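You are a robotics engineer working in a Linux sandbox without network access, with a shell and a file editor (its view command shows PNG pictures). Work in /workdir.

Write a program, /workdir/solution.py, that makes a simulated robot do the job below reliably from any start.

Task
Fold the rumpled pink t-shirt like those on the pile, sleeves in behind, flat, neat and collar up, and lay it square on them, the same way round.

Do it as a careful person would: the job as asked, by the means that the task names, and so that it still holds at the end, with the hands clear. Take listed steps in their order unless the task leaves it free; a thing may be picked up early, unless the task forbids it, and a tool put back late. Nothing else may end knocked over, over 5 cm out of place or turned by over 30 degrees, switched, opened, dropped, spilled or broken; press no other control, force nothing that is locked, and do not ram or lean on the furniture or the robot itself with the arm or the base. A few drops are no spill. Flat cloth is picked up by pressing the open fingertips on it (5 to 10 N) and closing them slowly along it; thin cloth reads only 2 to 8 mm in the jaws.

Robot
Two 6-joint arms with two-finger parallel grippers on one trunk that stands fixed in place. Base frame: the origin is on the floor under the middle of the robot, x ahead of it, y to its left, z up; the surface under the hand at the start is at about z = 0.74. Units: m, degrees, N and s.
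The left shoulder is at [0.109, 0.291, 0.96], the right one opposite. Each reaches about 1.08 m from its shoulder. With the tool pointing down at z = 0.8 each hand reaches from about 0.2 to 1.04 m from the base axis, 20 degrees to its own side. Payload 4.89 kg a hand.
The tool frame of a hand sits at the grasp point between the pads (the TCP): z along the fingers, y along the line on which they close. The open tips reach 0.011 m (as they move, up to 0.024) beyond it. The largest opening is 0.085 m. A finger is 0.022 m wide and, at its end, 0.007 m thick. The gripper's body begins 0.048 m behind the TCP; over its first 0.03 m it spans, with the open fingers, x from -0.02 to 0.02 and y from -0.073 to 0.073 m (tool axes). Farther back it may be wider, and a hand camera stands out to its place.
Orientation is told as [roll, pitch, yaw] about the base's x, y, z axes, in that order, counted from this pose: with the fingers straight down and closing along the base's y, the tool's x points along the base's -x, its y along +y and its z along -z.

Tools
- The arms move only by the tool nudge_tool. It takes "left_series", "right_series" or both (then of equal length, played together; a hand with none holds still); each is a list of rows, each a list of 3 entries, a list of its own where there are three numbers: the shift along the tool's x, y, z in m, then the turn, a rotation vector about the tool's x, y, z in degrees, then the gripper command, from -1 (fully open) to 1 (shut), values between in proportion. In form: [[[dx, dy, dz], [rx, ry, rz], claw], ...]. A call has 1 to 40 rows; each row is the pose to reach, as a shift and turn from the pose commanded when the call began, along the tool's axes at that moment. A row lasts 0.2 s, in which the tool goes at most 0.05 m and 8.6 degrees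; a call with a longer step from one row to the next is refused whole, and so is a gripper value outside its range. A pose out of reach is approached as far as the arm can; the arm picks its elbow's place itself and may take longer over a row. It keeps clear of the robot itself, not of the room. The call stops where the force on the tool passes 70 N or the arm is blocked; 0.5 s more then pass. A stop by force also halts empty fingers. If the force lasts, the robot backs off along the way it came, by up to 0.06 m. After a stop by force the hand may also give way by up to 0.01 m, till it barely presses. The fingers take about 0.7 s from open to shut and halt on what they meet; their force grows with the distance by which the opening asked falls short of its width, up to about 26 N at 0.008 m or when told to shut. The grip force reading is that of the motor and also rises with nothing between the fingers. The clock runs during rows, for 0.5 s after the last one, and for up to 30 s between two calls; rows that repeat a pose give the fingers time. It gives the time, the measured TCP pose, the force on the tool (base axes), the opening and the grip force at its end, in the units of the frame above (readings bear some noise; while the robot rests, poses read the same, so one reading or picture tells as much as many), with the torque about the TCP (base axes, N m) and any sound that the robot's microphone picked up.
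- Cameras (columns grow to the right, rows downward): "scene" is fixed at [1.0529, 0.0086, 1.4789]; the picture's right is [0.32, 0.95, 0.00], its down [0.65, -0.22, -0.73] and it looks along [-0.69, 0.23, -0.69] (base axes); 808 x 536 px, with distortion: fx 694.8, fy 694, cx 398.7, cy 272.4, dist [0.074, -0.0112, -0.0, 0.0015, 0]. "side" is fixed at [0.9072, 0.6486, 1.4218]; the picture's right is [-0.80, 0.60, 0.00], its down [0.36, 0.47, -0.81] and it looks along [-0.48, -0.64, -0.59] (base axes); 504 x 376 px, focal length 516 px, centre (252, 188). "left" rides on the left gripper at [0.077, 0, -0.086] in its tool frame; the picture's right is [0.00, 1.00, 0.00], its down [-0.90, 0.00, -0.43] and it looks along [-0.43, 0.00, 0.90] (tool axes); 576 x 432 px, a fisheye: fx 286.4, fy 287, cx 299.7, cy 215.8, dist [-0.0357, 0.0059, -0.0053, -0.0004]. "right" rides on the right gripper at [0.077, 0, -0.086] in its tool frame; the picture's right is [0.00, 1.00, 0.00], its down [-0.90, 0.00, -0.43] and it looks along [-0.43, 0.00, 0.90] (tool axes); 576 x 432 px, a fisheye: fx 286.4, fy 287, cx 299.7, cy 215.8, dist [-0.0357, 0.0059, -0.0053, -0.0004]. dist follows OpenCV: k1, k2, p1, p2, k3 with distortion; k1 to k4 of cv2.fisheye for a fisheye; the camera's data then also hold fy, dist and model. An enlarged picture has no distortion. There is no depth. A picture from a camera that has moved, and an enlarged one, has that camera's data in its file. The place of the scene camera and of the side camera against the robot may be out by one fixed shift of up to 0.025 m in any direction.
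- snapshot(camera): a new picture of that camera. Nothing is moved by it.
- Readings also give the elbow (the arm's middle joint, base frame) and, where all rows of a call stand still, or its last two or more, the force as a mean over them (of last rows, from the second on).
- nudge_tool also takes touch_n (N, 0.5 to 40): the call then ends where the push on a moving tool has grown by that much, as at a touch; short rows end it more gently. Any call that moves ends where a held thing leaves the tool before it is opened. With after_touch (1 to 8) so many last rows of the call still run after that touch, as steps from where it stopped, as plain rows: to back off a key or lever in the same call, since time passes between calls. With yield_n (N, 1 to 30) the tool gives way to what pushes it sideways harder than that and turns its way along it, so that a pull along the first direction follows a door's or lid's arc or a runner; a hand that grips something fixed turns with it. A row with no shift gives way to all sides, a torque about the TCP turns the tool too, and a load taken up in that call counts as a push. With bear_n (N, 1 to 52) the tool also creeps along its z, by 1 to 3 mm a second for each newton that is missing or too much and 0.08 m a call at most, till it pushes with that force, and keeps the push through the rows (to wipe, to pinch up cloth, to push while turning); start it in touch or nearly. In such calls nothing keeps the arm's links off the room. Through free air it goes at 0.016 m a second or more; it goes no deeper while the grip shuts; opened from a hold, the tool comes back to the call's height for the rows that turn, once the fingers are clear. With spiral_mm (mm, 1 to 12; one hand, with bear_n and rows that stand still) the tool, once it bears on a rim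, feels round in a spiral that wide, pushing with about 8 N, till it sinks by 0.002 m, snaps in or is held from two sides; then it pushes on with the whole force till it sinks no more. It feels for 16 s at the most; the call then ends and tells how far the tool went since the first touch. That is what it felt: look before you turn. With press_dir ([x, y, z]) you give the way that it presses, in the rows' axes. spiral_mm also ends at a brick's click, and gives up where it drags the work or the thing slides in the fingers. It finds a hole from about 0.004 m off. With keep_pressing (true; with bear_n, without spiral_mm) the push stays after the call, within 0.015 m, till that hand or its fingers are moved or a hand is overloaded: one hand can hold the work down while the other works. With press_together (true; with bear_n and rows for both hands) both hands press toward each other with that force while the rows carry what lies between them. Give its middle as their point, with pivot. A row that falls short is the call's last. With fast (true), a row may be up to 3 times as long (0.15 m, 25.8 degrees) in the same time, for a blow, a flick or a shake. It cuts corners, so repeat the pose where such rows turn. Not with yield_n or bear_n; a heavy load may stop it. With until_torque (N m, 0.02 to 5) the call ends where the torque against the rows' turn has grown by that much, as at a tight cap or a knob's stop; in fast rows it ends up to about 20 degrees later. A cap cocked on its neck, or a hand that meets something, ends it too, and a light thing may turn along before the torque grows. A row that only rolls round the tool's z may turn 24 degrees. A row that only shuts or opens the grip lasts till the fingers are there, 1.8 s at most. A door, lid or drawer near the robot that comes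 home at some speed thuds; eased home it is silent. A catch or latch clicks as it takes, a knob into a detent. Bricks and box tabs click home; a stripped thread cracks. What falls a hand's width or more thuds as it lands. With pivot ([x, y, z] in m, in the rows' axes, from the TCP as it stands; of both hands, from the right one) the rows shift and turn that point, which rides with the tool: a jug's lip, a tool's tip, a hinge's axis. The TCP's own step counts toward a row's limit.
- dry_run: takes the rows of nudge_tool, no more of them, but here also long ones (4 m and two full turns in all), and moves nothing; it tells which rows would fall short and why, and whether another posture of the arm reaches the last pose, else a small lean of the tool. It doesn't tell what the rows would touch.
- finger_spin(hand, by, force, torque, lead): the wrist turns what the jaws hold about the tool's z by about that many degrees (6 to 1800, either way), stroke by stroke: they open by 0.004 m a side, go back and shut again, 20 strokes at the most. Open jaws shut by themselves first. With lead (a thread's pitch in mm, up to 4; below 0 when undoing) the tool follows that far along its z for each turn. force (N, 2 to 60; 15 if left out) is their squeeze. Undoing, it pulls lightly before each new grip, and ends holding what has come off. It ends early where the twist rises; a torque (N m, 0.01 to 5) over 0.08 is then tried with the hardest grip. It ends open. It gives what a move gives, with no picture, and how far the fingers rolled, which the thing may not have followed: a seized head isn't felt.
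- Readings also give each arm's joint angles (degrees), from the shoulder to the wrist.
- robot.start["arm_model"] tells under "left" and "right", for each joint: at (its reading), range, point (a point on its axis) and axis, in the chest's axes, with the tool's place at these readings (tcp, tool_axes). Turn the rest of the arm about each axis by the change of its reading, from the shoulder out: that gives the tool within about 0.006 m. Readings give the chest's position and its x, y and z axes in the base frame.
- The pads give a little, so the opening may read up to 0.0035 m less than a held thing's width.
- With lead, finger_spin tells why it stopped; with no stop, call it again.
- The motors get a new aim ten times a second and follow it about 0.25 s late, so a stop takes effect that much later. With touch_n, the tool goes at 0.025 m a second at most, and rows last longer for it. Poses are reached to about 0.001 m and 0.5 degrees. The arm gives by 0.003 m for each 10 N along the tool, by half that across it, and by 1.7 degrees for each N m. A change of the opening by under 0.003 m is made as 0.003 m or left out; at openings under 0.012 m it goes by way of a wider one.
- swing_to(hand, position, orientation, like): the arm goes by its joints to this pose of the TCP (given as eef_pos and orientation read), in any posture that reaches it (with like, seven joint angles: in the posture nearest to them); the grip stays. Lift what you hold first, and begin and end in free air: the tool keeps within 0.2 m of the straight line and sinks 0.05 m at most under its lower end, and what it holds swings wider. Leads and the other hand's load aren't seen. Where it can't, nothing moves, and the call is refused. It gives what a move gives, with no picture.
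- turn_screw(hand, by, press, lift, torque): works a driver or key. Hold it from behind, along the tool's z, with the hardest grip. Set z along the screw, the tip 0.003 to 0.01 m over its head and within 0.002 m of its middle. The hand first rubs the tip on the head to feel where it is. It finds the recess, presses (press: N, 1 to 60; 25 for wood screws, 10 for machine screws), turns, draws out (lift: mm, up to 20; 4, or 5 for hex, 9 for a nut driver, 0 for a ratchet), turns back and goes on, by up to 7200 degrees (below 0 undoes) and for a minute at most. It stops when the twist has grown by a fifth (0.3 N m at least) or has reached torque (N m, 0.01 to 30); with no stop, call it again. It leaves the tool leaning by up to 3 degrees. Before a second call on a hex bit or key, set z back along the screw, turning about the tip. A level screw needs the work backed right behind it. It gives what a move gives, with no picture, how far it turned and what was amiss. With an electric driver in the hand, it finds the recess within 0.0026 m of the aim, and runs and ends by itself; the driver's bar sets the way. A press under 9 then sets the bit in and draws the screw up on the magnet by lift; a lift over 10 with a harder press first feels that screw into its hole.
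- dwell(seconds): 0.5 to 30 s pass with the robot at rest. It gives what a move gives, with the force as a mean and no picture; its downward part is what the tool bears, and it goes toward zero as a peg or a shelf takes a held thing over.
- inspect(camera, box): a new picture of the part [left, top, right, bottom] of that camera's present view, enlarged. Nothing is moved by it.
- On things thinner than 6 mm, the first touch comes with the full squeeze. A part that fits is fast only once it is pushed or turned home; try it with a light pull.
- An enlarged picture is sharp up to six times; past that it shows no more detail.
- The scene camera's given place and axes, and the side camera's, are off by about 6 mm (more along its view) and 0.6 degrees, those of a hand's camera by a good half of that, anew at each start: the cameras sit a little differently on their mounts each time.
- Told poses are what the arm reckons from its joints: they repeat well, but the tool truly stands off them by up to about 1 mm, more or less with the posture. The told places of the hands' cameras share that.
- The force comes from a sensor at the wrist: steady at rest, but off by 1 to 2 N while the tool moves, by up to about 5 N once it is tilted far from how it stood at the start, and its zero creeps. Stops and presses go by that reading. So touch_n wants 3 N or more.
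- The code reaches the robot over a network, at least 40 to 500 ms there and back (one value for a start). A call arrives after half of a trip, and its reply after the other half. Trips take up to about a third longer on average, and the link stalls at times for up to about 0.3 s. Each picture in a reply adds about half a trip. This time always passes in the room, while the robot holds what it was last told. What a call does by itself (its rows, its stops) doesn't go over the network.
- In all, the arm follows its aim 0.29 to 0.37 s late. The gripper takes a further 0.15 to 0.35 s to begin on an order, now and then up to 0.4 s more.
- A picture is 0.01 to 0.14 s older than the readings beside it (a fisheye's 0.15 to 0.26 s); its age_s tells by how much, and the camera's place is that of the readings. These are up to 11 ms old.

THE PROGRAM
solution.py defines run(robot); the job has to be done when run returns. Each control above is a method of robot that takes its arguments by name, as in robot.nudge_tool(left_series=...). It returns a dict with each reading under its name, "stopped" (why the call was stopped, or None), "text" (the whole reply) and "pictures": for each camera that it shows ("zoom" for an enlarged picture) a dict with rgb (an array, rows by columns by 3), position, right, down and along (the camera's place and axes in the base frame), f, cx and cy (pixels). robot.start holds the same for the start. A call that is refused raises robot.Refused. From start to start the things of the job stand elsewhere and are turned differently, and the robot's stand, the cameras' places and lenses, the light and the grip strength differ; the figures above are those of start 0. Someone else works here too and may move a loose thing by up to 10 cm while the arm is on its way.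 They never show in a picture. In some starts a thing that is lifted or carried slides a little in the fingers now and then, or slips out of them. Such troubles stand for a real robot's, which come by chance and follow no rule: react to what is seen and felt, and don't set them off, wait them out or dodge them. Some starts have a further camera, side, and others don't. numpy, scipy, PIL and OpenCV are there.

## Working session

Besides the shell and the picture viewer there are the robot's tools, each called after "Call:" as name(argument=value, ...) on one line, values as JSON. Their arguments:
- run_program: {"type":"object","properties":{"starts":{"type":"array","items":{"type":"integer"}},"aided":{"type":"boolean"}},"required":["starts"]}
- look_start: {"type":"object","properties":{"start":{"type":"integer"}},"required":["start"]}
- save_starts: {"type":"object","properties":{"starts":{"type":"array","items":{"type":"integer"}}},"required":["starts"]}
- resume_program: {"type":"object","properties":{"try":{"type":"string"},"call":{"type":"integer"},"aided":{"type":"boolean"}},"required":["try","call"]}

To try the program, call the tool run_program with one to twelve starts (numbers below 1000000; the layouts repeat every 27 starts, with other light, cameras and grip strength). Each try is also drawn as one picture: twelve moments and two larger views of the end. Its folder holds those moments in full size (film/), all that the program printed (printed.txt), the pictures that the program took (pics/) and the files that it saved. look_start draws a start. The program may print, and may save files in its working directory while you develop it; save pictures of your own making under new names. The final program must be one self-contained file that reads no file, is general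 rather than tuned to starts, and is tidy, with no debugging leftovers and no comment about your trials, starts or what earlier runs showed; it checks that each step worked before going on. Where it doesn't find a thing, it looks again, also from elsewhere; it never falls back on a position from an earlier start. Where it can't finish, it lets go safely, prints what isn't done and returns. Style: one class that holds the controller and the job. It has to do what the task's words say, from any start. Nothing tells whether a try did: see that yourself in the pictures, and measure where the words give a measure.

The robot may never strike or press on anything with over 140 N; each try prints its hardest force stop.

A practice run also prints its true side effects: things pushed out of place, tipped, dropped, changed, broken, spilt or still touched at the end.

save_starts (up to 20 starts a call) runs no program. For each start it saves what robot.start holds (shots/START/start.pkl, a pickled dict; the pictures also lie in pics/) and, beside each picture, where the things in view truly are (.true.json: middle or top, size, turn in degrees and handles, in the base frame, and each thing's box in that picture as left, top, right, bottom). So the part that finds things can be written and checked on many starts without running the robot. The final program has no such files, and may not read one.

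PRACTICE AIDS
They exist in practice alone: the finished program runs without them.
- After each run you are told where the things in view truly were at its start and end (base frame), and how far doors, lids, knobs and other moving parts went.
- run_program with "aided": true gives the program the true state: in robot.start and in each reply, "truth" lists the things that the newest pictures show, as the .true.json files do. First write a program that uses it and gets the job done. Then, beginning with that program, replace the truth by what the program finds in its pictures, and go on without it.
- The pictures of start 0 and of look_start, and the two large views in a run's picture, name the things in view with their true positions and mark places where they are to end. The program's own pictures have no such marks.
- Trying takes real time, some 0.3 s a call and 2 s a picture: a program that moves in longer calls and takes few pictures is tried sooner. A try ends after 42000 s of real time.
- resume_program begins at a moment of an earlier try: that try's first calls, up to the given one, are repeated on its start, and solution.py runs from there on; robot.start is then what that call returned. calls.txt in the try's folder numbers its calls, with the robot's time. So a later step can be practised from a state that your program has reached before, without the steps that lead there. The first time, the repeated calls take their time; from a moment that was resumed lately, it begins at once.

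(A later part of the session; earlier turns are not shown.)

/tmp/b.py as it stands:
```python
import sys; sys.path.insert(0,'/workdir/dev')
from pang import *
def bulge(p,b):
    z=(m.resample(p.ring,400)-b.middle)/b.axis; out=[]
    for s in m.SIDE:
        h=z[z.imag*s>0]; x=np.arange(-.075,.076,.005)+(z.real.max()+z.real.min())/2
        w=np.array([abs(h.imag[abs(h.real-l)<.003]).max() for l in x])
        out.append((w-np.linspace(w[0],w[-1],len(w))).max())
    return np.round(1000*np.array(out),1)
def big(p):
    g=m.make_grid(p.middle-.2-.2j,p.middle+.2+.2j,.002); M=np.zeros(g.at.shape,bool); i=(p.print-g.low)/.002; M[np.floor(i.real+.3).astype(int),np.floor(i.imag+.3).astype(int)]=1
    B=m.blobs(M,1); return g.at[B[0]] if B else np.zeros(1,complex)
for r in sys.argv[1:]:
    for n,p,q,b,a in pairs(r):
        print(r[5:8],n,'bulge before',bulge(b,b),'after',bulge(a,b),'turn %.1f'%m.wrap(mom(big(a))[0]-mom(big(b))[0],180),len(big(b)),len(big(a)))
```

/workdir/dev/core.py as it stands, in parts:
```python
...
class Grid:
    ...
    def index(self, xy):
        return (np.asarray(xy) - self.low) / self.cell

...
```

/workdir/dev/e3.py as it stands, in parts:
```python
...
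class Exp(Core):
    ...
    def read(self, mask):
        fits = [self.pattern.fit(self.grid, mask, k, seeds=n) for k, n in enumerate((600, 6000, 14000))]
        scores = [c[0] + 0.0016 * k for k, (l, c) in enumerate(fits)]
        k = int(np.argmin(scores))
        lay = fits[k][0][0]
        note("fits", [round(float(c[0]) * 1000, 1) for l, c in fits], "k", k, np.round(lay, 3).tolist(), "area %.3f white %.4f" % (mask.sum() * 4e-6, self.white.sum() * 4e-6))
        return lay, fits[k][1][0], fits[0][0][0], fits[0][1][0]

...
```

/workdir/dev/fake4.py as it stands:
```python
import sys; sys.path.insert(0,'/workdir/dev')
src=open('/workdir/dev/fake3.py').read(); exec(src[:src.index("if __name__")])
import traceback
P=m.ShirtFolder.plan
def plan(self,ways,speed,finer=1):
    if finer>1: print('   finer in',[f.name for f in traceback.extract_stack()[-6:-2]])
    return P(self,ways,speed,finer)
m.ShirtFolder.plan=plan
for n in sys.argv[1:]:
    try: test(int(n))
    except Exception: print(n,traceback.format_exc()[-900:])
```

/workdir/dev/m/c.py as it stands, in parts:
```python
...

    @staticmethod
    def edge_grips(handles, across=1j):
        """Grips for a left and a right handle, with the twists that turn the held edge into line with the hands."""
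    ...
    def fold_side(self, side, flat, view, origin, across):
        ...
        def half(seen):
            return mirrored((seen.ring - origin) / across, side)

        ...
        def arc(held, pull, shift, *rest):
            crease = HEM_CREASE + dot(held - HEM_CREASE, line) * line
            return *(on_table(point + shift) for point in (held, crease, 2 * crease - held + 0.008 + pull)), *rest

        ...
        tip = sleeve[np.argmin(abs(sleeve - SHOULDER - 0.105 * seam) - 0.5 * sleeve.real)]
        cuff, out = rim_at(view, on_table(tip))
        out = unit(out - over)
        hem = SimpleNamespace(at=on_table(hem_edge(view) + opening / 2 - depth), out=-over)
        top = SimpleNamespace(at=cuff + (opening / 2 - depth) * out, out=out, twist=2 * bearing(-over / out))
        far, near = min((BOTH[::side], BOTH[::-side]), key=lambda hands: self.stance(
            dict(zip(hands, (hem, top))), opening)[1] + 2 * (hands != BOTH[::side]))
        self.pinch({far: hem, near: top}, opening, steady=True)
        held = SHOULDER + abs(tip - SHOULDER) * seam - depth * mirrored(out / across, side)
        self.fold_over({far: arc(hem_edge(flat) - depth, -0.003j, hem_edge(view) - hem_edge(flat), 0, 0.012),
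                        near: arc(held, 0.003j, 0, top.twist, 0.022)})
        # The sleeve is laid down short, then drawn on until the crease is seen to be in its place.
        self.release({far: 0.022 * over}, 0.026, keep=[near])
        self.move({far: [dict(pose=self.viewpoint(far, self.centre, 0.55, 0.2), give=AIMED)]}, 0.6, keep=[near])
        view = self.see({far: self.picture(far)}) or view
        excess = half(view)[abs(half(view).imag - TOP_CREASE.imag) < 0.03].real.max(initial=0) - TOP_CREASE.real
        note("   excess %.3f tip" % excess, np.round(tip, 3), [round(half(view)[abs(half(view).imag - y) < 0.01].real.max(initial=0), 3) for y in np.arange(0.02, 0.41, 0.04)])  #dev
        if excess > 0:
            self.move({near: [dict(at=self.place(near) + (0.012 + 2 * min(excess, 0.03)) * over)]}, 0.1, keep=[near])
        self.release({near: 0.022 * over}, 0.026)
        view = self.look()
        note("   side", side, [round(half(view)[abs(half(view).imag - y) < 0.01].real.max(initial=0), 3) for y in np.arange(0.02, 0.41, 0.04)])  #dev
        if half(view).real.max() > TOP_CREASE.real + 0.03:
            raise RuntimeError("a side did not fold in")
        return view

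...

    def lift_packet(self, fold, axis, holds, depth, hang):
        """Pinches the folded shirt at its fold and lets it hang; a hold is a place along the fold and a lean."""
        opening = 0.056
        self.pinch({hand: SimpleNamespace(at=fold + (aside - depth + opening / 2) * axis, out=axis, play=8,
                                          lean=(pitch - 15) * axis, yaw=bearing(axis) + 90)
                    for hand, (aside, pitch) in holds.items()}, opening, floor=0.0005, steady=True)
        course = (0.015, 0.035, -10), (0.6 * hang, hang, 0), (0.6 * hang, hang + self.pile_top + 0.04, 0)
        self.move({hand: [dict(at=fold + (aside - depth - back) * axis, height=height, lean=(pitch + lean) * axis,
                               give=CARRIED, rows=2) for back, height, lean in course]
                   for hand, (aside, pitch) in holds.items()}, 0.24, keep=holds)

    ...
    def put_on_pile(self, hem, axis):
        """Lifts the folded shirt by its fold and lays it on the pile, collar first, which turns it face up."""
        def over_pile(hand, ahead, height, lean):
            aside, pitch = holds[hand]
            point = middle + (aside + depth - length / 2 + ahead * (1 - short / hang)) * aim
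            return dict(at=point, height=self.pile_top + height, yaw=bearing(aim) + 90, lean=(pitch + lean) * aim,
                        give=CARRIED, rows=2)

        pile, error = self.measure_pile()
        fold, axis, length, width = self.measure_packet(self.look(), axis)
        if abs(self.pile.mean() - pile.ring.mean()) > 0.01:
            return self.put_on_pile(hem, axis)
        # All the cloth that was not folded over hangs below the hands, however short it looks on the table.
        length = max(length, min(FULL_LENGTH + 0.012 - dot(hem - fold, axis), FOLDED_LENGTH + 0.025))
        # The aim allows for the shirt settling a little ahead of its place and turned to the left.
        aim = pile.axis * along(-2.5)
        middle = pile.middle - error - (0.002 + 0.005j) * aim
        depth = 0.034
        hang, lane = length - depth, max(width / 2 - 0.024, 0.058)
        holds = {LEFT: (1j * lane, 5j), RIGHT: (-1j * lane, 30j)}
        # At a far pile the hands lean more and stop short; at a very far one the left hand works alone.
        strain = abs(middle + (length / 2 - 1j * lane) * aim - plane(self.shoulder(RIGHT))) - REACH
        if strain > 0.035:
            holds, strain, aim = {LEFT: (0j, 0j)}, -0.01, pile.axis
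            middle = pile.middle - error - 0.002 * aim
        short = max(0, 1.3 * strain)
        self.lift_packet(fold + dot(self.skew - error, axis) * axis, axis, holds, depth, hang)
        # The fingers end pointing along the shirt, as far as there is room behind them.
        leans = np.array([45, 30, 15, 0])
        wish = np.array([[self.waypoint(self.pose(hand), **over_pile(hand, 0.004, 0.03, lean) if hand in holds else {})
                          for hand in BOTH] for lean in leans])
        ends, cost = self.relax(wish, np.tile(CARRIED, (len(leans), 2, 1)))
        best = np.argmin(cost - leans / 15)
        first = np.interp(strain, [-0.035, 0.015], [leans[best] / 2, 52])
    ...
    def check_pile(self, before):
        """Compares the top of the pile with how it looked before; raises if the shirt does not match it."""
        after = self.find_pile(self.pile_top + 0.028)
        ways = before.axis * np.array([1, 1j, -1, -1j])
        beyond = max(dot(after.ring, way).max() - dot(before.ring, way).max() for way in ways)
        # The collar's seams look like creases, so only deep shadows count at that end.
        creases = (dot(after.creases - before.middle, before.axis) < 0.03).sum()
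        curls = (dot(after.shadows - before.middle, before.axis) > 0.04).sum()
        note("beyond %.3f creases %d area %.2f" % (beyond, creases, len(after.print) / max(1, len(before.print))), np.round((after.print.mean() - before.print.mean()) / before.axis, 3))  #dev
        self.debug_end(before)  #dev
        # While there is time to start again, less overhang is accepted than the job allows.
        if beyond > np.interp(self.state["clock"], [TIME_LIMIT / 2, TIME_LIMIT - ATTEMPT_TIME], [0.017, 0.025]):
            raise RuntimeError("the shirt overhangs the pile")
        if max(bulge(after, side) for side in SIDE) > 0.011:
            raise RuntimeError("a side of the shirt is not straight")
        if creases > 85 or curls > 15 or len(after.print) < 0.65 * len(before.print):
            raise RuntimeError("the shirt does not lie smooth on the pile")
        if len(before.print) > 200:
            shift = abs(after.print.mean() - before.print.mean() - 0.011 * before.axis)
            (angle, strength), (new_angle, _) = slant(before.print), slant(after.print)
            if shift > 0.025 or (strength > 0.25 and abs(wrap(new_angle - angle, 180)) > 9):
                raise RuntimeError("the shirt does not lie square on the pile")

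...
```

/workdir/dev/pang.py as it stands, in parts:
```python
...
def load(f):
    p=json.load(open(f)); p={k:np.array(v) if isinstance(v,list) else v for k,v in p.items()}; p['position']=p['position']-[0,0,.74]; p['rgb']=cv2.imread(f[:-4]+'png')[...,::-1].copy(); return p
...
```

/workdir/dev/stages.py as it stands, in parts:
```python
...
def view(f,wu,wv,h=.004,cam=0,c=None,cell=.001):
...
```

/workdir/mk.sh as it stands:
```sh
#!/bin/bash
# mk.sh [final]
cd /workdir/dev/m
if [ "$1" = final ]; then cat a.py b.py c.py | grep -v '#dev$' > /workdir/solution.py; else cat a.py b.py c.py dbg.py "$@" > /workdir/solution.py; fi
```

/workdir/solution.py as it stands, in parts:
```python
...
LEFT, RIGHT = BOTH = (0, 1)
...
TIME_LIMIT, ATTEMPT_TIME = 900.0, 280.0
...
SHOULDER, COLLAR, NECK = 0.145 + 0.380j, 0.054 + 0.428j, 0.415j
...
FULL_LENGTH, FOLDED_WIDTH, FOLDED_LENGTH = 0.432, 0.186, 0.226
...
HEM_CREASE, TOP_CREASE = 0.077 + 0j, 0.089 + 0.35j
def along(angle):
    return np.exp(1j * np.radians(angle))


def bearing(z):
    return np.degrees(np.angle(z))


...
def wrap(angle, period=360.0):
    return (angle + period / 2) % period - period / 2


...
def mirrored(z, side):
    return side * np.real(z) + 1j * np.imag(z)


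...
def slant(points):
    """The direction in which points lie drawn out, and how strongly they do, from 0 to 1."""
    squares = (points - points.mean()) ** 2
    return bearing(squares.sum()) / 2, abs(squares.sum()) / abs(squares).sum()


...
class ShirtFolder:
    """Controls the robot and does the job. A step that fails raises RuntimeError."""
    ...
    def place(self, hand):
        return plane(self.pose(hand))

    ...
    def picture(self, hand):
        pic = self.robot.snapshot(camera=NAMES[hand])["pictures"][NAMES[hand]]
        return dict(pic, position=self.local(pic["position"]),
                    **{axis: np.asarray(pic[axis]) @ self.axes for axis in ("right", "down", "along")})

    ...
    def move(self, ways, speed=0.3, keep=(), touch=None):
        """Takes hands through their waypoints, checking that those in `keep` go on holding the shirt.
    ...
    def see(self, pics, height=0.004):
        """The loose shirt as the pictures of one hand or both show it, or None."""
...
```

```bash
cd /workdir && python3 - <<'E'
p='dev/m/c.py'; s=open(p).read()
def rep(a,b):
    global s
    assert s.count(a)==1,(s.count(a),a); s=s.replace(a,b)
rep('''        held = SHOULDER + abs(tip - SHOULDER) * seam - depth * mirrored(out / across, side)
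''','')
rep('''                        near: arc(held, 0.003j, 0, top.twist, 0.022)})
''','''                        near: arc(tip - depth * mirrored(out / across, side), 0.004 - 0.004j, 0, top.twist, 0.022)})
''')
rep('''        view = self.see({far: self.picture(far)}) or view
        excess = half(view)[abs(half(view).imag - TOP_CREASE.imag) < 0.03].real.max(initial=0) - TOP_CREASE.real
        if excess > 0:
            self.move({near: [dict(at=self.place(near) + (0.012 + 2 * min(excess, 0.03)) * over)]}, 0.1, keep=[near])
''','''        edge = half(self.see({far: self.picture(far)}) or view)
        chest, waist = (edge[abs(edge.imag - level) < 0.03].real.max(initial=0) for level in (TOP_CREASE.imag, 0.19))
        if chest > TOP_CREASE.real:
            draw = np.interp(chest - TOP_CREASE.real, [0, 0.008, 0.03], [0.012, 0.028, 0.052]) * over
            # Drawing toward the hem spares a waist that is in far enough already.
            draw -= np.clip(chest - waist - 0.01, 0, 0.02) * (0.6 * over + 1j * across)
            self.move({near: [dict(at=self.place(near) + draw)]}, 0.1, keep=[near])
''')
a=s.index('    @staticmethod\n    def measure_packet'); b=s.index('    def lift_packet')
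s=s[:a]+'''    def limit(self, strict, lenient):
        """A tolerance that is stricter than the job asks for as long as there is time to start again."""
        return np.interp(self.state["clock"], [TIME_LIMIT / 2, TIME_LIMIT - ATTEMPT_TIME], [strict, lenient])

    def measure_packet(self, view, axis):
        """The folded shirt's fold (middle, normal, width), its length, and how far left of the fold its chest lies."""
        def section(level):
            right, left = np.percentile(z.imag[abs(z.real - level) < 0.015], [2, 98])
            return (right + left) / 2, left - right + 0.004

        for _ in range(2):
            z, ring = view.cloth / axis, view.ring / axis
            first, last = z.real.min(), np.percentile(z.real, 97) + 0.006
            if abs(last - first - FOLDED_LENGTH) > 0.04:
                raise RuntimeError("the shirt did not fold in half")
            (chest, _), (waist, width) = section(first + 0.055), section(last - 0.04)
            edge = ring[(ring.real > last - 0.035) & (abs(ring.imag - waist) < width / 2 - 0.018)]
            fold, axis = complex(last, waist) * axis, axis * along(wrap(slant(edge)[0] - 90, 180))
        if abs(np.ptp(z.imag) - FOLDED_WIDTH) > 0.045 or width < FOLDED_WIDTH - self.limit(0.023, 0.045):
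            raise RuntimeError("the folded shirt is out of shape")
        return fold, axis, width, last - first, chest - waist

'''+s[b:]
rep('''fold, axis, length, width = self.measure_packet''','''fold, axis, width, length, offset = self.measure_packet''')
rep('''        middle = pile.middle - error - (0.002 + 0.005j) * aim
''','''        target = pile.middle - error - (0.002 + 0.7j * offset) * aim
        middle = target - 0.005j * aim
''')
rep('''            holds, strain, aim = {LEFT: (0j, 0j)}, -0.01, pile.axis
            middle = pile.middle - error - 0.002 * aim
''','''            holds, strain, aim, middle = {LEFT: (0j, 0j)}, -0.01, pile.axis, target
''')
rep('''        # While there is time to start again, less overhang is accepted than the job allows.
        if beyond > np.interp(self.state["clock"], [TIME_LIMIT / 2, TIME_LIMIT - ATTEMPT_TIME], [0.017, 0.025]):
''','''        if beyond > self.limit(0.017, 0.025):
''')
rep('''abs(wrap(new_angle - angle, 180)) > 9)''','''abs(wrap(new_angle - angle, 180)) > self.limit(7.5, 9))''')
open(p,'w').write(s)
E
./mk.sh final && diff dev/final_030.py solution.py; awk 'length>120' solution.py; cat > /tmp/mp.py <<'E'
import sys,pickle,warnings; sys.path.insert(0,'/workdir/dev')
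from stages import m,np
from types import SimpleNamespace as N
R=pickle.load(open('dev/shear.pkl','rb')); S=m.ShirtFolder(N(start=dict(clock=0))); o=[]
for d in R:
    ax=-1j*d['ac']
    try: f,a,w,l,off=S.measure_packet(N(cloth=d['cloth'][1],ring=d['rings'][3]),ax); o.append((m.bearing(a/ax),1000*w,1000*l,1000*off))
    except RuntimeError as e: print(d['n'],e)
o=np.array(o); print(o.mean(0).round(1),o.std(0).round(1),o.min(0).round(1),o.max(0).round(1))
E
python3 /tmp/mp.py; python3 dev/fake4.py 3 16 14
```

```text
The shirt lies folded on the pile.
3 clock 215 cpu 9
The shirt lies folded on the pile.
16 clock 216 cpu 10
The shirt lies folded on the pile.
14 clock 218 cpu 14Traceback (most recent call last):
  File "<stdin>", line 10, in <module>
  File "<stdin>", line 4, in rep
AssertionError: (0, '        view = self.see({far: self.picture(far)}) or view\n        excess = half(view)[abs(half(view).imag - TOP_CREASE.imag) < 0.03].real.max(initial=0) - TOP_CREASE.real\n        if excess > 0:\n            self.move({near: [dict(at=self.place(near) + (0.012 + 2 * min(excess, 0.03)) * over)]}, 0.1, keep=[near])\n')
Traceback (most recent call last):
  File "/tmp/mp.py", line 7, in <module>
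    try: f,a,w,l,off=S.measure_packet(N(cloth=d['cloth'][1],ring=d['rings'][3]),ax); o.append((m.bearing(a/ax),1000*w,1000*l,1000*off))
         ^^^^^^^^^^^
ValueError: not enough values to unpack (expected 5, got 4)
```

```bash
cd /workdir && grep -n "#dev" dev/m/*.py | cut -c1-160; grep -n -B3 -A6 "excess = " dev/m/c.py
```

```text
dev/m/a.py:436:    note("   flaws", np.round(flaws, 2).tolist())  #dev
dev/m/b.py:142:        self.debug_plan(np.array(path[1:]), eased)  #dev
dev/m/b.py:192:            self.debug_move(part)  #dev
dev/m/b.py:258:            note("   late", late, [round(self.crowding(ways(hand), 0.55), 4) for hand in (None, *BOTH)])  #dev
dev/m/b.py:264:        note("   stance", np.round(stance, 3).tolist(), round(cost, 1))  #dev
dev/m/b.py:340:        note("bulk", np.round(bulk, 3))  #dev
dev/m/b.py:356:        note("table", np.round(self.origin, 3), round(bearing(turn), 1), "heap", np.round(heap - corner, 3), "pile", np.round(self.pile.mean(), 3
dev/m/b.py:379:        note("level", self.level)  #dev
dev/m/b.py:388:            note("   PILE MOVED", shift)  #dev
dev/m/b.py:408:            self.debug_view(pics, None)  #dev
dev/m/b.py:413:        self.debug_view(pics, view)  #dev
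dev/m/c.py:8:            self.debug_pile(pic, top)  #dev
dev/m/c.py:11:                note("pile", np.round(pile.middle, 4), "axis %.1f" % bearing(pile.axis), len(pile.print), len(pile.creases))  #dev
dev/m/c.py:101:        note("   gap %.3f run %.3f length %.3f" % (gap, run, length))  #dev
dev/m/c.py:134:        note("   plans", [(p[1], round(p[0], 3), [np.round(h.point, 3) for h in p[2]]) for p in plans])  #dev
dev/m/c.py:136:        self.debug_lay(lay, handles)  #dev
dev/m/c.py:171:            if self.state["clock"] > DEV_LIMIT: break  #dev
dev/m/c.py:179:                note("   fits", [round(float(f[0]) * 1000, 1) for f in fits], "area %.3f print %d" % (view.area, len(view.print)), history)  #dev
dev/m/c.py:198:                note("FAILED", trouble)  #dev
dev/m/c.py:258:        note("   excess %.3f tip" % excess, np.round(tip, 3), [round(half(view)[abs(half(view).imag - y) < 0.01].real.max(initial=0), 3) for y in
dev/m/c.py:263:        note("   side", side, [round(half(view)[abs(half(view).imag - y) < 0.01].real.max(initial=0), 3) for y in np.arange(0.02, 0.41, 0.04)])  
dev/m/c.py:309:        note("packet", np.round(fold, 4), "axis %.1f size %.3f %.3f extent %.3f %.3f" % (bearing(axis), last - first, width, np.ptp(z.real), np.p
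dev/m/c.py:335:        note("pile top %.4f error" % self.pile_top, np.round(error, 4))  #dev
dev/m/c.py:373:        note("   hands", len(holds), "lean", leans[best], np.round(last), "short %.3f" % abs(short), "skew", np.round(self.skew, 4))  #dev
dev/m/c.py:412:        note("beyond %.3f creases %d area %.2f" % (beyond, creases, len(after.print) / max(1, len(before.print))), np.round((after.print.mean() -
dev/m/c.py:413:        self.debug_end(before)  #dev
dev/m/c.py:461:                note("FAILED", trouble, "" if type(trouble) is RuntimeError else traceback.format_exc())  #dev
dev/m/c.py:463:                if self.state["clock"] > DEV_LIMIT - 60: return  #dev
254-        self.release({far: 0.022 * over}, 0.026, keep=[near])
255-        self.move({far: [dict(pose=self.viewpoint(far, self.centre, 0.55, 0.2), give=AIMED)]}, 0.6, keep=[near])
256-        view = self.see({far: self.picture(far)}) or view
257:        excess = half(view)[abs(half(view).imag - TOP_CREASE.imag) < 0.03].real.max(initial=0) - TOP_CREASE.real
258-        note("   excess %.3f tip" % excess, np.round(tip, 3), [round(half(view)[abs(half(view).imag - y) < 0.01].real.max(initial=0), 3) for y in np.arange(0.02, 0.41, 0.04)])  #dev
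259-        if excess > 0:
260-            self.move({near: [dict(at=self.place(near) + (0.012 + 2 * min(excess, 0.03)) * over)]}, 0.1, keep=[near])
261-        self.release({near: 0.022 * over}, 0.026)
262-        view = self.look()
263-        note("   side", side, [round(half(view)[abs(half(view).imag - y) < 0.01].real.max(initial=0), 3) for y in np.arange(0.02, 0.41, 0.04)])  #dev
```

```bash
cd /workdir && cp -r dev/m dev/m030 && sed -i '/#dev$/d' dev/m/a.py dev/m/b.py dev/m/c.py && ./mk.sh final && cmp solution.py dev/final_030.py && python3 - <<'E'
p='dev/m/c.py'; s=open(p).read()
def rep(a,b):
    global s
    assert s.count(a)==1,(s.count(a),a); s=s.replace(a,b)
rep('''        held = SHOULDER + abs(tip - SHOULDER) * seam - depth * mirrored(out / across, side)
''','')
rep('''                        near: arc(held, 0.003j, 0, top.twist, 0.022)})
''','''                        near: arc(tip - depth * mirrored(out / across, side), 0.004 - 0.004j, 0, top.twist, 0.022)})
''')
rep('''        view = self.see({far: self.picture(far)}) or view
        excess = half(view)[abs(half(view).imag - TOP_CREASE.imag) < 0.03].real.max(initial=0) - TOP_CREASE.real
        if excess > 0:
            self.move({near: [dict(at=self.place(near) + (0.012 + 2 * min(excess, 0.03)) * over)]}, 0.1, keep=[near])
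''','''        edge = half(self.see({far: self.picture(far)}) or view)
        chest, waist = (edge[abs(edge.imag - level) < 0.03].real.max(initial=0) for level in (TOP_CREASE.imag, 0.19))
        if chest > TOP_CREASE.real:
            draw = np.interp(chest - TOP_CREASE.real, [0, 0.008, 0.03], [0.012, 0.028, 0.052]) * over
            # Drawing toward the hem spares a waist that is in far enough already.
            draw -= np.clip(chest - waist - 0.01, 0, 0.02) * (0.6 * over + 1j * across)
            self.move({near: [dict(at=self.place(near) + draw)]}, 0.1, keep=[near])
''')
a=s.index('    @staticmethod\n    def measure_packet'); b=s.index('    def lift_packet')
s=s[:a]+'''    def limit(self, strict, lenient):
        """A tolerance that is strict for as long as there is time to start again."""
        return np.interp(self.state["clock"], [TIME_LIMIT / 2, TIME_LIMIT - ATTEMPT_TIME], [strict, lenient])

    def measure_packet(self, view, axis):
        """The folded shirt's fold (middle, normal, width), its length, and how far left of the fold its chest lies."""
        def section(level):
            right, left = np.percentile(z.imag[abs(z.real - level) < 0.015], [2, 98])
            return (right + left) / 2, left - right + 0.004

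        for _ in range(2):
            z, ring = view.cloth / axis, view.ring / axis
            first, last = z.real.min(), np.percentile(z.real, 97) + 0.006
            if abs(last - first - FOLDED_LENGTH) > 0.04:
                raise RuntimeError("the shirt did not fold in half")
            (chest, _), (waist, width) = section(first + 0.055), section(last - 0.04)
            edge = ring[(ring.real > last - 0.035) & (abs(ring.imag - waist) < width / 2 - 0.018)]
            fold, axis = complex(last, waist) * axis, axis * along(wrap(slant(edge)[0] - 90, 180))
        if abs(np.ptp(z.imag) - FOLDED_WIDTH) > 0.045 or width < FOLDED_WIDTH - self.limit(0.023, 0.045):
            raise RuntimeError("the folded shirt is out of shape")
        return fold, axis, width, last - first, chest - waist

'''+s[b:]
rep('''fold, axis, length, width = self.measure_packet''','''fold, axis, width, length, offset = self.measure_packet''')
rep('''        middle = pile.middle - error - (0.002 + 0.005j) * aim
''','''        target = pile.middle - error - (0.002 + 0.7j * offset) * aim
        middle = target - 0.005j * aim
''')
rep('''            holds, strain, aim = {LEFT: (0j, 0j)}, -0.01, pile.axis
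            middle = pile.middle - error - 0.002 * aim
''','''            holds, strain, aim, middle = {LEFT: (0j, 0j)}, -0.01, pile.axis, target
''')
rep('''        # While there is time to start again, less overhang is accepted than the job allows.
        if beyond > np.interp(self.state["clock"], [TIME_LIMIT / 2, TIME_LIMIT - ATTEMPT_TIME], [0.017, 0.025]):
''','''        if beyond > self.limit(0.017, 0.025):
''')
rep('''abs(wrap(new_angle - angle, 180)) > 9)''','''abs(wrap(new_angle - angle, 180)) > self.limit(7.5, 9))''')
open(p,'w').write(s)
E
./mk.sh final && diff dev/final_030.py solution.py; awk 'length>120' solution.py; python3 /tmp/mp.py; python3 dev/fake4.py 3 16 14
```

```text
1101d1100
<         held = SHOULDER + abs(tip - SHOULDER) * seam - depth * mirrored(out / across, side)
1103c1102
<                         near: arc(held, 0.003j, 0, top.twist, 0.022)})
---
>                         near: arc(tip - depth * mirrored(out / across, side), 0.004 - 0.004j, 0, top.twist, 0.022)})
1107,1110c1106,1112
<         view = self.see({far: self.picture(far)}) or view
<         excess = half(view)[abs(half(view).imag - TOP_CREASE.imag) < 0.03].real.max(initial=0) - TOP_CREASE.real
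<         if excess > 0:
<             self.move({near: [dict(at=self.place(near) + (0.012 + 2 * min(excess, 0.03)) * over)]}, 0.1, keep=[near])
---
>         edge = half(self.see({far: self.picture(far)}) or view)
>         chest, waist = (edge[abs(edge.imag - level) < 0.03].real.max(initial=0) for level in (TOP_CREASE.imag, 0.19))
>         if chest > TOP_CREASE.real:
>             draw = np.interp(chest - TOP_CREASE.real, [0, 0.008, 0.03], [0.012, 0.028, 0.052]) * over
>             # Drawing toward the hem spares a waist that is in far enough already.
>             draw -= np.clip(chest - waist - 0.01, 0, 0.02) * (0.6 * over + 1j * across)
>             self.move({near: [dict(at=self.place(near) + draw)]}, 0.1, keep=[near])
1144,1146c1146,1151
<     @staticmethod
<     def measure_packet(view, axis):
<         """The middle of the folded shirt's fold, the way from its collar to there, its length and the fold's width."""
---
>     def limit(self, strict, lenient):
>         """A tolerance that is strict for as long as there is time to start again."""
>         return np.interp(self.state["clock"], [TIME_LIMIT / 2, TIME_LIMIT - ATTEMPT_TIME], [strict, lenient])
> 
>     def measure_packet(self, view, axis):
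>         """The folded shirt's fold (middle, normal, width), its length, and how far left of the fold its chest lies."""
1149c1154
<             return complex(level, (right + left) / 2), left - right + 0.004
---
>             return (right + left) / 2, left - right + 0.004
1152c1157
<             z = view.cloth / axis
---
>             z, ring = view.cloth / axis, view.ring / axis
1157,1158c1162,1164
<             fold, axis = complex(last, waist.imag) * axis, axis * unit(waist - chest)
<         if abs(np.ptp(z.imag) - FOLDED_WIDTH) > 0.045:
---
>             edge = ring[(ring.real > last - 0.035) & (abs(ring.imag - waist) < width / 2 - 0.018)]
>             fold, axis = complex(last, waist) * axis, axis * along(wrap(slant(edge)[0] - 90, 180))
>         if abs(np.ptp(z.imag) - FOLDED_WIDTH) > 0.045 or width < FOLDED_WIDTH - self.limit(0.023, 0.045):
1160c1166
<         return fold, axis, last - first, width
---
>         return fold, axis, width, last - first, chest - waist
1194c1200
<         fold, axis, length, width = self.measure_packet(self.look(), axis)
---
>         fold, axis, width, length, offset = self.measure_packet(self.look(), axis)
1201c1207,1208
<         middle = pile.middle - error - (0.002 + 0.005j) * aim
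---
>         target = pile.middle - error - (0.002 + 0.7j * offset) * aim
>         middle = target - 0.005j * aim
1208,1209c1215
<             holds, strain, aim = {LEFT: (0j, 0j)}, -0.01, pile.axis
<             middle = pile.middle - error - 0.002 * aim
---
>             holds, strain, aim, middle = {LEFT: (0j, 0j)}, -0.01, pile.axis, target
1258,1259c1264
<         # While there is time to start again, less overhang is accepted than the job allows.
<         if beyond > np.interp(self.state["clock"], [TIME_LIMIT / 2, TIME_LIMIT - ATTEMPT_TIME], [0.017, 0.025]):
---
>         if beyond > self.limit(0.017, 0.025):
1268c1273
<             if shift > 0.025 or (strength > 0.25 and abs(wrap(new_angle - angle, 180)) > 9):
---
>             if shift > 0.025 or (strength > 0.25 and abs(wrap(new_angle - angle, 180)) > self.limit(7.5, 9)):
912441 the folded shirt is out of shape
74747 the folded shirt is out of shape
353028 the folded shirt is out of shape
676820 the folded shirt is out of shape
729997 the folded shirt is out of shape
729997 the folded shirt is out of shape
271800 the folded shirt is out of shape
921993 the folded shirt is out of shape
[2.000e-01 1.773e+02 2.193e+02 4.000e-01] [1.8 7.1 5.1 3.7] [ -6.  163.6 199.1 -11.5] [  8.7 194.8 234.5   9.9]
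The shirt lies folded on the pile.
3 clock 215 cpu 10
The shirt lies folded on the pile.
16 clock 216 cpu 10
The shirt lies folded on the pile.
14 clock 218 cpu 13
```

```bash
cd /workdir && cp solution.py dev/final_031.py && cat > dev/fresh.py <<'E'
import sys,glob,random
used={int(r.split('start')[1]) for r in glob.glob('/workdir/runs/*_start*')}|set(range(60))
out=[]
for l in map(int,sys.argv[1:]):
    while (n:=27*random.randrange(100,37000)+l) in used: pass
    used.add(n); out.append(n)
print(out)
E
python3 dev/fresh.py 3 11 18 17 25 24 22 4 15 21 26 19
```

```text
[885657, 76205, 551304, 450998, 181627, 106593, 595372, 506848, 730743, 759774, 301265, 990757]
```

Call:
run_program(starts=[885657,76205,551304,450998,181627,106593,595372,506848,730743,759774,301265,990757])

```text
start 885657: the program ran to its end; ended at 472 s after 207 calls; force stops 0; side effects: none; picture: runs/031_start885657/film.png
truly, at the start (base frame, m): pink t-shirt middle [0.442, 0.066, 0.77], its own corners (two of the hem, then the upper outer ends) [[0.41, 0.084, 0.741], [0.43, 0.139, 0.742], [0.405, 0.106, 0.763], [0.475, 0.059, 0.741]], the middle of its top edge [0.487, 0.121, 0.743], 21% lying open; folded pink t-shirt middle [0.459, 0.304, 0.771], turned -105.0 degrees; folded pink t-shirt middle [0.455, 0.295, 0.75], turned -107.0 degrees; star pane middle [0.647, 0.397, 0.798], turned 90.0 degrees; moon pane middle [0.733, 0.397, 0.798], turned 90.0 degrees
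truly, at the end (base frame, m): pink t-shirt middle [0.44, 0.314, 0.795], its own corners (two of the hem, then the upper outer ends) [[0.524, 0.359, 0.784], [0.493, 0.256, 0.797], [0.492, 0.28, 0.787], [0.479, 0.312, 0.786]], the middle of its top edge [0.552, 0.277, 0.783], 30% lying open; folded pink t-shirt middle [0.459, 0.304, 0.771], turned -105.0 degrees; folded pink t-shirt middle [0.455, 0.295, 0.75], turned -107.0 degrees; star pane middle [0.647, 0.397, 0.798], turned 90.0 degrees; moon pane middle [0.733, 0.397, 0.798], turned 90.0 degrees; house pane middle [0.647, 0.513, 0.798], turned 90.0 degrees; pane rack middle [0.69, 0.455, 0.751], turned 90.0 degrees; tree pane middle [0.733, 0.513, 0.798], turned 90.0 degrees
Starting again, as the shirt overhangs the pile
The shirt lies folded on the pile.

start 76205: the program ran to its end; ended at 566 s after 276 calls; force stops 0; side effects: none; picture: runs/031_start76205/film.png
truly, at the start (base frame, m): pink t-shirt middle [0.425, -0.154, 0.77], its own corners (two of the hem, then the upper outer ends) [[0.398, -0.129, 0.741], [0.43, -0.08, 0.742], [0.398, -0.106, 0.763], [0.456, -0.168, 0.741]], the middle of its top edge [0.481, -0.11, 0.743], 21% lying open; star pane middle [0.597, 0.247, 0.798], turned 90.0 degrees; moon pane middle [0.683, 0.247, 0.798], turned 90.0 degrees; folded pink t-shirt middle [0.405, 0.195, 0.771], turned -75.0 degrees; folded pink t-shirt middle [0.407, 0.193, 0.75], turned -77.0 degrees; pane rack middle [0.64, 0.305, 0.751], turned 90.0 degrees; house pane middle [0.597, 0.363, 0.798], turned 90.0 degrees; tree pane middle [0.683, 0.363, 0.798], turned 90.0 degrees
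truly, at the end (base frame, m): pink t-shirt middle [0.397, 0.189, 0.795], its own corners (two of the hem, then the upper outer ends) [[0.463, 0.258, 0.789], [0.487, 0.176, 0.787], [0.418, 0.113, 0.799], [0.437, 0.174, 0.79]], the middle of its top edge [0.51, 0.232, 0.783], 29% lying open; folded pink t-shirt middle [0.405, 0.195, 0.771], turned -75.0 degrees; folded pink t-shirt middle [0.407, 0.193, 0.75], turned -77.0 degrees; star pane middle [0.597, 0.247, 0.798], turned 90.0 degrees; house pane middle [0.597, 0.363, 0.798], turned 90.0 degrees; moon pane middle [0.683, 0.247, 0.798], turned 90.0 degrees; pane rack middle [0.64, 0.305, 0.751], turned 90.0 degrees; tree pane middle [0.683, 0.363, 0.798], turned 90.0 degrees
Starting again, as the shirt does not lie square on the pile
The shirt lies folded on the pile.

start 551304: the program ran to its end; ended at 665 s after 268 calls; force stops 0; side effects: none; picture: runs/031_start551304/film.png
truly, at the start (base frame, m): pink t-shirt middle [0.466, -0.105, 0.77], its own corners (two of the hem, then the upper outer ends) [[0.433, -0.089, 0.741], [0.449, -0.033, 0.742], [0.427, -0.067, 0.763], [0.5, -0.108, 0.741]], the middle of its top edge [0.507, -0.045, 0.743], 21% lying open; star pane middle [0.597, 0.247, 0.798], turned 90.0 degrees; moon pane middle [0.683, 0.247, 0.798], turned 90.0 degrees; folded pink t-shirt middle [0.425, 0.221, 0.771], turned -84.0 degrees; folded pink t-shirt middle [0.427, 0.216, 0.75], turned -87.0 degrees; house pane middle [0.597, 0.363, 0.798], turned 90.0 degrees; pane rack middle [0.64, 0.305, 0.751], turned 90.0 degrees; tree pane middle [0.683, 0.363, 0.798], turned 90.0 degrees
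truly, at the end (base frame, m): pink t-shirt middle [0.411, 0.218, 0.795], its own corners (two of the hem, then the upper outer ends) [[0.499, 0.249, 0.802], [0.509, 0.178, 0.788], [0.415, 0.229, 0.803], [0.412, 0.22, 0.786]], the middle of its top edge [0.521, 0.245, 0.79], 27% lying open; folded pink t-shirt middle [0.425, 0.221, 0.771], turned -84.0 degrees; star pane middle [0.597, 0.247, 0.798], turned 90.0 degrees; folded pink t-shirt middle [0.427, 0.216, 0.75], turned -87.0 degrees; house pane middle [0.597, 0.363, 0.798], turned 90.0 degrees; moon pane middle [0.683, 0.247, 0.798], turned 90.0 degrees; pane rack middle [0.64, 0.305, 0.751], turned 90.0 degrees; tree pane middle [0.683, 0.363, 0.798], turned 90.0 degrees
Starting again, as a side of the shirt is not straight
Not done: the shirt is not folded neatly on the pile, as a side of the shirt is not straight

start 450998: the program ran to its end; ended at 246 s after 116 calls; force stops 0; side effects: none; picture: runs/031_start450998/film.png
truly, at the start (base frame, m): pink t-shirt middle [0.634, -0.103, 0.77], its own corners (two of the hem, then the upper outer ends) [[0.597, -0.106, 0.741], [0.582, -0.05, 0.742], [0.58, -0.091, 0.763], [0.665, -0.089, 0.741]], the middle of its top edge [0.639, -0.031, 0.743], 21% lying open; folded pink t-shirt middle [0.657, 0.19, 0.771], turned -96.0 degrees; star pane middle [0.847, 0.297, 0.798], turned 90.0 degrees; folded pink t-shirt middle [0.655, 0.177, 0.75], turned -99.0 degrees; house pane middle [0.847, 0.413, 0.798], turned 90.0 degrees; moon pane middle [0.933, 0.297, 0.798], turned 90.0 degrees; pane rack middle [0.89, 0.355, 0.751], turned 90.0 degrees; tree pane middle [0.933, 0.413, 0.798], turned 90.0 degrees; leaflet middle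 [0.596, 0.62, 0.873], turned 90.0 degrees
truly, at the end (base frame, m): pink t-shirt middle [0.655, 0.187, 0.795], its own corners (two of the hem, then the upper outer ends) [[0.763, 0.241, 0.788], [0.728, 0.143, 0.783], [0.698, 0.215, 0.807], [0.659, 0.154, 0.798]], the middle of its top edge [0.77, 0.174, 0.783], 29% lying open; folded pink t-shirt middle [0.657, 0.19, 0.771], turned -96.0 degrees; folded pink t-shirt middle [0.655, 0.177, 0.75], turned -99.0 degrees; star pane middle [0.847, 0.297, 0.798], turned 90.0 degrees; moon pane middle [0.933, 0.297, 0.798], turned 90.0 degrees; house pane middle [0.847, 0.413, 0.798], turned 90.0 degrees; pane rack middle [0.89, 0.355, 0.751], turned 90.0 degrees; tree pane middle [0.933, 0.413, 0.798], turned 90.0 degrees
The shirt lies folded on the pile.

start 181627: the program ran to its end; ended at 260 s after 116 calls; force stops 0; side effects: none; picture: runs/031_start181627/film.png
truly, at the start (base frame, m): pink t-shirt middle [0.463, -0.017, 0.77], its own corners (two of the hem, then the upper outer ends) [[0.43, 0.0, 0.741], [0.448, 0.056, 0.742], [0.424, 0.022, 0.763], [0.496, -0.022, 0.741]], the middle of its top edge [0.505, 0.041, 0.743], 21% lying open; star pane middle [0.647, 0.397, 0.798], turned 90.0 degrees; moon pane middle [0.733, 0.397, 0.798], turned 90.0 degrees; folded pink t-shirt middle [0.435, 0.382, 0.771], turned -91.0 degrees; folded pink t-shirt middle [0.433, 0.371, 0.75], turned -94.0 degrees; pane rack middle [0.69, 0.455, 0.751], turned 90.0 degrees; house pane middle [0.647, 0.513, 0.798], turned 90.0 degrees; tree pane middle [0.733, 0.513, 0.798], turned 90.0 degrees
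truly, at the end (base frame, m): pink t-shirt middle [0.429, 0.382, 0.795], its own corners (two of the hem, then the upper outer ends) [[0.511, 0.431, 0.785], [0.507, 0.32, 0.785], [0.461, 0.411, 0.804], [0.448, 0.379, 0.79]], the middle of its top edge [0.553, 0.381, 0.78], 29% lying open; folded pink t-shirt middle [0.435, 0.382, 0.771], turned -91.0 degrees; folded pink t-shirt middle [0.434, 0.371, 0.75], turned -94.0 degrees; star pane middle [0.647, 0.397, 0.798], turned 90.0 degrees; house pane middle [0.647, 0.513, 0.798], turned 90.0 degrees; moon pane middle [0.733, 0.397, 0.798], turned 90.0 degrees; pane rack middle [0.69, 0.455, 0.751], turned 90.0 degrees; tree pane middle [0.733, 0.513, 0.798], turned 90.0 degrees; leaflet middle [0.396, 0.72, 0.873], turned 90.0 degrees
The shirt lies folded on the pile.

start 106593: the program ran to its end; ended at 289 s after 116 calls; force stops 0; side effects: none; picture: runs/031_start106593/film.png
truly, at the start (base frame, m): pink t-shirt middle [0.651, 0.125, 0.77], its own corners (two of the hem, then the upper outer ends) [[0.624, 0.149, 0.741], [0.656, 0.199, 0.742], [0.624, 0.172, 0.763], [0.682, 0.112, 0.741]], the middle of its top edge [0.707, 0.17, 0.743], 21% lying open; folded pink t-shirt middle [0.596, 0.478, 0.771], turned -82.0 degrees; folded pink t-shirt middle [0.598, 0.475, 0.75], turned -85.0 degrees; star pane middle [0.797, 0.547, 0.798], turned 90.0 degrees
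truly, at the end (base frame, m): pink t-shirt middle [0.594, 0.47, 0.793], its own corners (two of the hem, then the upper outer ends) [[0.689, 0.534, 0.783], [0.686, 0.451, 0.789], [0.618, 0.472, 0.792], [0.627, 0.445, 0.794]], the middle of its top edge [0.71, 0.478, 0.783], 30% lying open; folded pink t-shirt middle [0.596, 0.478, 0.771], turned -82.0 degrees; folded pink t-shirt middle [0.598, 0.475, 0.75], turned -85.0 degrees; star pane middle [0.797, 0.547, 0.798], turned 90.0 degrees; house pane middle [0.797, 0.663, 0.798], turned 90.0 degrees; moon pane middle [0.883, 0.547, 0.798], turned 90.0 degrees; pane rack middle [0.84, 0.605, 0.751], turned 90.0 degrees; tree pane middle [0.883, 0.663, 0.798], turned 90.0 degrees
The shirt lies folded on the pile.

start 595372: the program ran to its end; ended at 883 s after 418 calls; force stops 0; side effects: none; picture: runs/031_start595372/film.png
truly, at the start (base frame, m): pink t-shirt middle [0.332, 0.07, 0.77], its own corners (two of the hem, then the upper outer ends) [[0.298, 0.083, 0.741], [0.31, 0.141, 0.742], [0.29, 0.104, 0.763], [0.366, 0.069, 0.741]], the middle of its top edge [0.368, 0.132, 0.743], 21% lying open; star pane middle [0.547, 0.397, 0.798], turned 90.0 degrees; moon pane middle [0.633, 0.397, 0.798], turned 90.0 degrees; folded pink t-shirt middle [0.346, 0.346, 0.771], turned -90.0 degrees; folded pink t-shirt middle [0.345, 0.336, 0.75], turned -93.0 degrees; house pane middle [0.547, 0.513, 0.798], turned 90.0 degrees; pane rack middle [0.59, 0.455, 0.751], turned 90.0 degrees
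truly, at the end (base frame, m): pink t-shirt middle [0.33, 0.348, 0.794], its own corners (two of the hem, then the upper outer ends) [[0.404, 0.415, 0.796], [0.41, 0.311, 0.787], [0.364, 0.38, 0.793], [0.347, 0.346, 0.792]], the middle of its top edge [0.453, 0.34, 0.783], 31% lying open; folded pink t-shirt middle [0.346, 0.346, 0.771], turned -90.0 degrees; folded pink t-shirt middle [0.345, 0.336, 0.75], turned -93.0 degrees; star pane middle [0.547, 0.397, 0.798], turned 90.0 degrees; house pane middle [0.547, 0.513, 0.798], turned 90.0 degrees; moon pane middle [0.633, 0.397, 0.798], turned 90.0 degrees; pane rack middle [0.59, 0.455, 0.751], turned 90.0 degrees; tree pane middle [0.633, 0.513, 0.798], turned 90.0 degrees
Starting again, as the shirt overhangs the pile
Spreading again, as the fingers closed on nothing
Spreading again, as the fingers closed on nothing
Starting again, as a side of the shirt is not straight
The shirt lies folded on the pile.

start 506848: the program ran to its end; ended at 523 s after 240 calls; force stops 0; side effects: none; picture: runs/031_start506848/film.png
truly, at the start (base frame, m): pink t-shirt middle [0.657, -0.172, 0.77], its own corners (two of the hem, then the upper outer ends) [[0.621, -0.172, 0.741], [0.611, -0.114, 0.742], [0.605, -0.155, 0.763], [0.69, -0.16, 0.741]], the middle of its top edge [0.668, -0.101, 0.743], 21% lying open; folded pink t-shirt middle [0.67, 0.177, 0.771], turned -92.0 degrees; folded pink t-shirt middle [0.668, 0.166, 0.75], turned -94.0 degrees; star pane middle [0.847, 0.197, 0.798], turned 90.0 degrees
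truly, at the end (base frame, m): pink t-shirt middle [0.664, 0.178, 0.795], its own corners (two of the hem, then the upper outer ends) [[0.76, 0.243, 0.788], [0.755, 0.128, 0.786], [0.672, 0.175, 0.791], [0.663, 0.172, 0.786]], the middle of its top edge [0.774, 0.175, 0.787], 28% lying open; folded pink t-shirt middle [0.67, 0.177, 0.771], turned -92.0 degrees; folded pink t-shirt middle [0.668, 0.166, 0.75], turned -94.0 degrees; star pane middle [0.847, 0.197, 0.798], turned 90.0 degrees; house pane middle [0.847, 0.313, 0.798], turned 90.0 degrees; moon pane middle [0.933, 0.197, 0.798], turned 90.0 degrees; pane rack middle [0.89, 0.255, 0.751], turned 90.0 degrees; tree pane middle [0.933, 0.313, 0.798], turned 90.0 degrees
Starting again, as the shirt does not lie square on the pile
The shirt lies folded on the pile.

start 730743: the program ran to its end; ended at 248 s after 116 calls; force stops 0; side effects: none; picture: runs/031_start730743/film.png
truly, at the start (base frame, m): pink t-shirt middle [0.709, 0.122, 0.77], its own corners (two of the hem, then the upper outer ends) [[0.674, 0.129, 0.741], [0.675, 0.188, 0.742], [0.661, 0.148, 0.763], [0.743, 0.127, 0.741]], the middle of its top edge [0.734, 0.189, 0.743], 21% lying open; folded pink t-shirt middle [0.742, 0.463, 0.771], turned -95.0 degrees; folded pink t-shirt middle [0.74, 0.45, 0.75], turned -97.0 degrees; star pane middle [0.947, 0.547, 0.798], turned 90.0 degrees
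truly, at the end (base frame, m): pink t-shirt middle [0.745, 0.464, 0.796], its own corners (two of the hem, then the upper outer ends) [[0.831, 0.491, 0.795], [0.829, 0.407, 0.783], [0.767, 0.481, 0.81], [0.739, 0.446, 0.788]], the middle of its top edge [0.851, 0.455, 0.785], 26% lying open; folded pink t-shirt middle [0.742, 0.463, 0.771], turned -95.0 degrees; folded pink t-shirt middle [0.74, 0.45, 0.75], turned -97.0 degrees; star pane middle [0.947, 0.547, 0.798], turned 90.0 degrees; moon pane middle [1.033, 0.547, 0.798], turned 90.0 degrees; house pane middle [0.947, 0.663, 0.798], turned 90.0 degrees; pane rack middle [0.99, 0.605, 0.751], turned 90.0 degrees; tree pane middle [1.033, 0.663, 0.798], turned 90.0 degrees
The shirt lies folded on the pile.

start 759774: the program ran to its end; ended at 255 s after 116 calls; force stops 0; side effects: none; picture: runs/031_start759774/film.png
truly, at the start (base frame, m): pink t-shirt middle [0.684, 0.192, 0.77], its own corners (two of the hem, then the upper outer ends) [[0.652, 0.209, 0.741], [0.671, 0.265, 0.742], [0.646, 0.231, 0.763], [0.718, 0.186, 0.741]], the middle of its top edge [0.728, 0.249, 0.742], 21% lying open; folded pink t-shirt middle [0.728, 0.44, 0.771], turned -84.0 degrees; folded pink t-shirt middle [0.73, 0.435, 0.75], turned -87.0 degrees
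truly, at the end (base frame, m): pink t-shirt middle [0.715, 0.435, 0.794], its own corners (two of the hem, then the upper outer ends) [[0.818, 0.468, 0.793], [0.831, 0.392, 0.788], [0.731, 0.452, 0.795], [0.738, 0.406, 0.79]], the middle of its top edge [0.826, 0.443, 0.79], 27% lying open; folded pink t-shirt middle [0.728, 0.44, 0.771], turned -84.0 degrees; folded pink t-shirt middle [0.73, 0.435, 0.75], turned -87.0 degrees; star pane middle [0.897, 0.547, 0.798], turned 90.0 degrees; moon pane middle [0.983, 0.547, 0.798], turned 90.0 degrees; house pane middle [0.897, 0.663, 0.798], turned 90.0 degrees; pane rack middle [0.94, 0.605, 0.751], turned 90.0 degrees; tree pane middle [0.983, 0.663, 0.798], turned 90.0 degrees
The shirt lies folded on the pile.

start 301265: the program ran to its end; ended at 296 s after 134 calls; force stops 0; side effects: none; picture: runs/031_start301265/film.png
truly, at the start (base frame, m): pink t-shirt middle [0.637, 0.177, 0.77], its own corners (two of the hem, then the upper outer ends) [[0.6, 0.178, 0.741], [0.592, 0.236, 0.742], [0.585, 0.195, 0.763], [0.669, 0.187, 0.741]], the middle of its top edge [0.65, 0.247, 0.743], 21% lying open; folded pink t-shirt middle [0.621, 0.46, 0.771], turned -86.0 degrees; folded pink t-shirt middle [0.623, 0.454, 0.75], turned -89.0 degrees; star pane middle [0.797, 0.497, 0.798], turned 90.0 degrees
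truly, at the end (base frame, m): pink t-shirt middle [0.612, 0.451, 0.794], its own corners (two of the hem, then the upper outer ends) [[0.712, 0.502, 0.791], [0.694, 0.406, 0.785], [0.616, 0.444, 0.791], [0.638, 0.418, 0.789]], the middle of its top edge [0.731, 0.461, 0.783], 29% lying open; folded pink t-shirt middle [0.621, 0.46, 0.771], turned -86.0 degrees; folded pink t-shirt middle [0.623, 0.454, 0.75], turned -89.0 degrees; star pane middle [0.797, 0.497, 0.798], turned 90.0 degrees; house pane middle [0.797, 0.613, 0.798], turned 90.0 degrees; moon pane middle [0.883, 0.497, 0.798], turned 90.0 degrees; pane rack middle [0.84, 0.555, 0.751], turned 90.0 degrees; tree pane middle [0.883, 0.613, 0.798], turned 90.0 degrees
The shirt lies folded on the pile.

start 990757: the program ran to its end; ended at 858 s after 372 calls; force stops 0; side effects: none; picture: runs/031_start990757/film.png
truly, at the start (base frame, m): pink t-shirt middle [0.637, 0.212, 0.77], its own corners (two of the hem, then the upper outer ends) [[0.602, 0.223, 0.741], [0.61, 0.281, 0.742], [0.592, 0.243, 0.763], [0.671, 0.212, 0.741]], the middle of its top edge [0.669, 0.276, 0.743], 21% lying open; folded pink t-shirt middle [0.652, 0.492, 0.771], turned -87.0 degrees; folded pink t-shirt middle [0.653, 0.485, 0.75], turned -89.0 degrees; star pane middle [0.847, 0.547, 0.798], turned 90.0 degrees; house pane middle [0.847, 0.663, 0.798], turned 90.0 degrees
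truly, at the end (base frame, m): pink t-shirt middle [0.649, 0.49, 0.794], its own corners (two of the hem, then the upper outer ends) [[0.737, 0.546, 0.793], [0.745, 0.469, 0.787], [0.709, 0.531, 0.802], [0.671, 0.468, 0.793]], the middle of its top edge [0.764, 0.495, 0.782], 28% lying open; folded pink t-shirt middle [0.652, 0.492, 0.771], turned -87.0 degrees; folded pink t-shirt middle [0.653, 0.485, 0.75], turned -89.0 degrees; star pane middle [0.847, 0.547, 0.798], turned 90.0 degrees; house pane middle [0.847, 0.663, 0.798], turned 90.0 degrees; moon pane middle [0.933, 0.547, 0.798], turned 90.0 degrees; pane rack middle [0.89, 0.605, 0.751], turned 90.0 degrees; tree pane middle [0.933, 0.663, 0.798], turned 90.0 degrees
Starting again, as the shirt does not lie square on the pile
Starting again, as the shirt does not lie square on the pile
Spreading again, as the hem is not where it was laid
The shirt lies folded on the pile.
```

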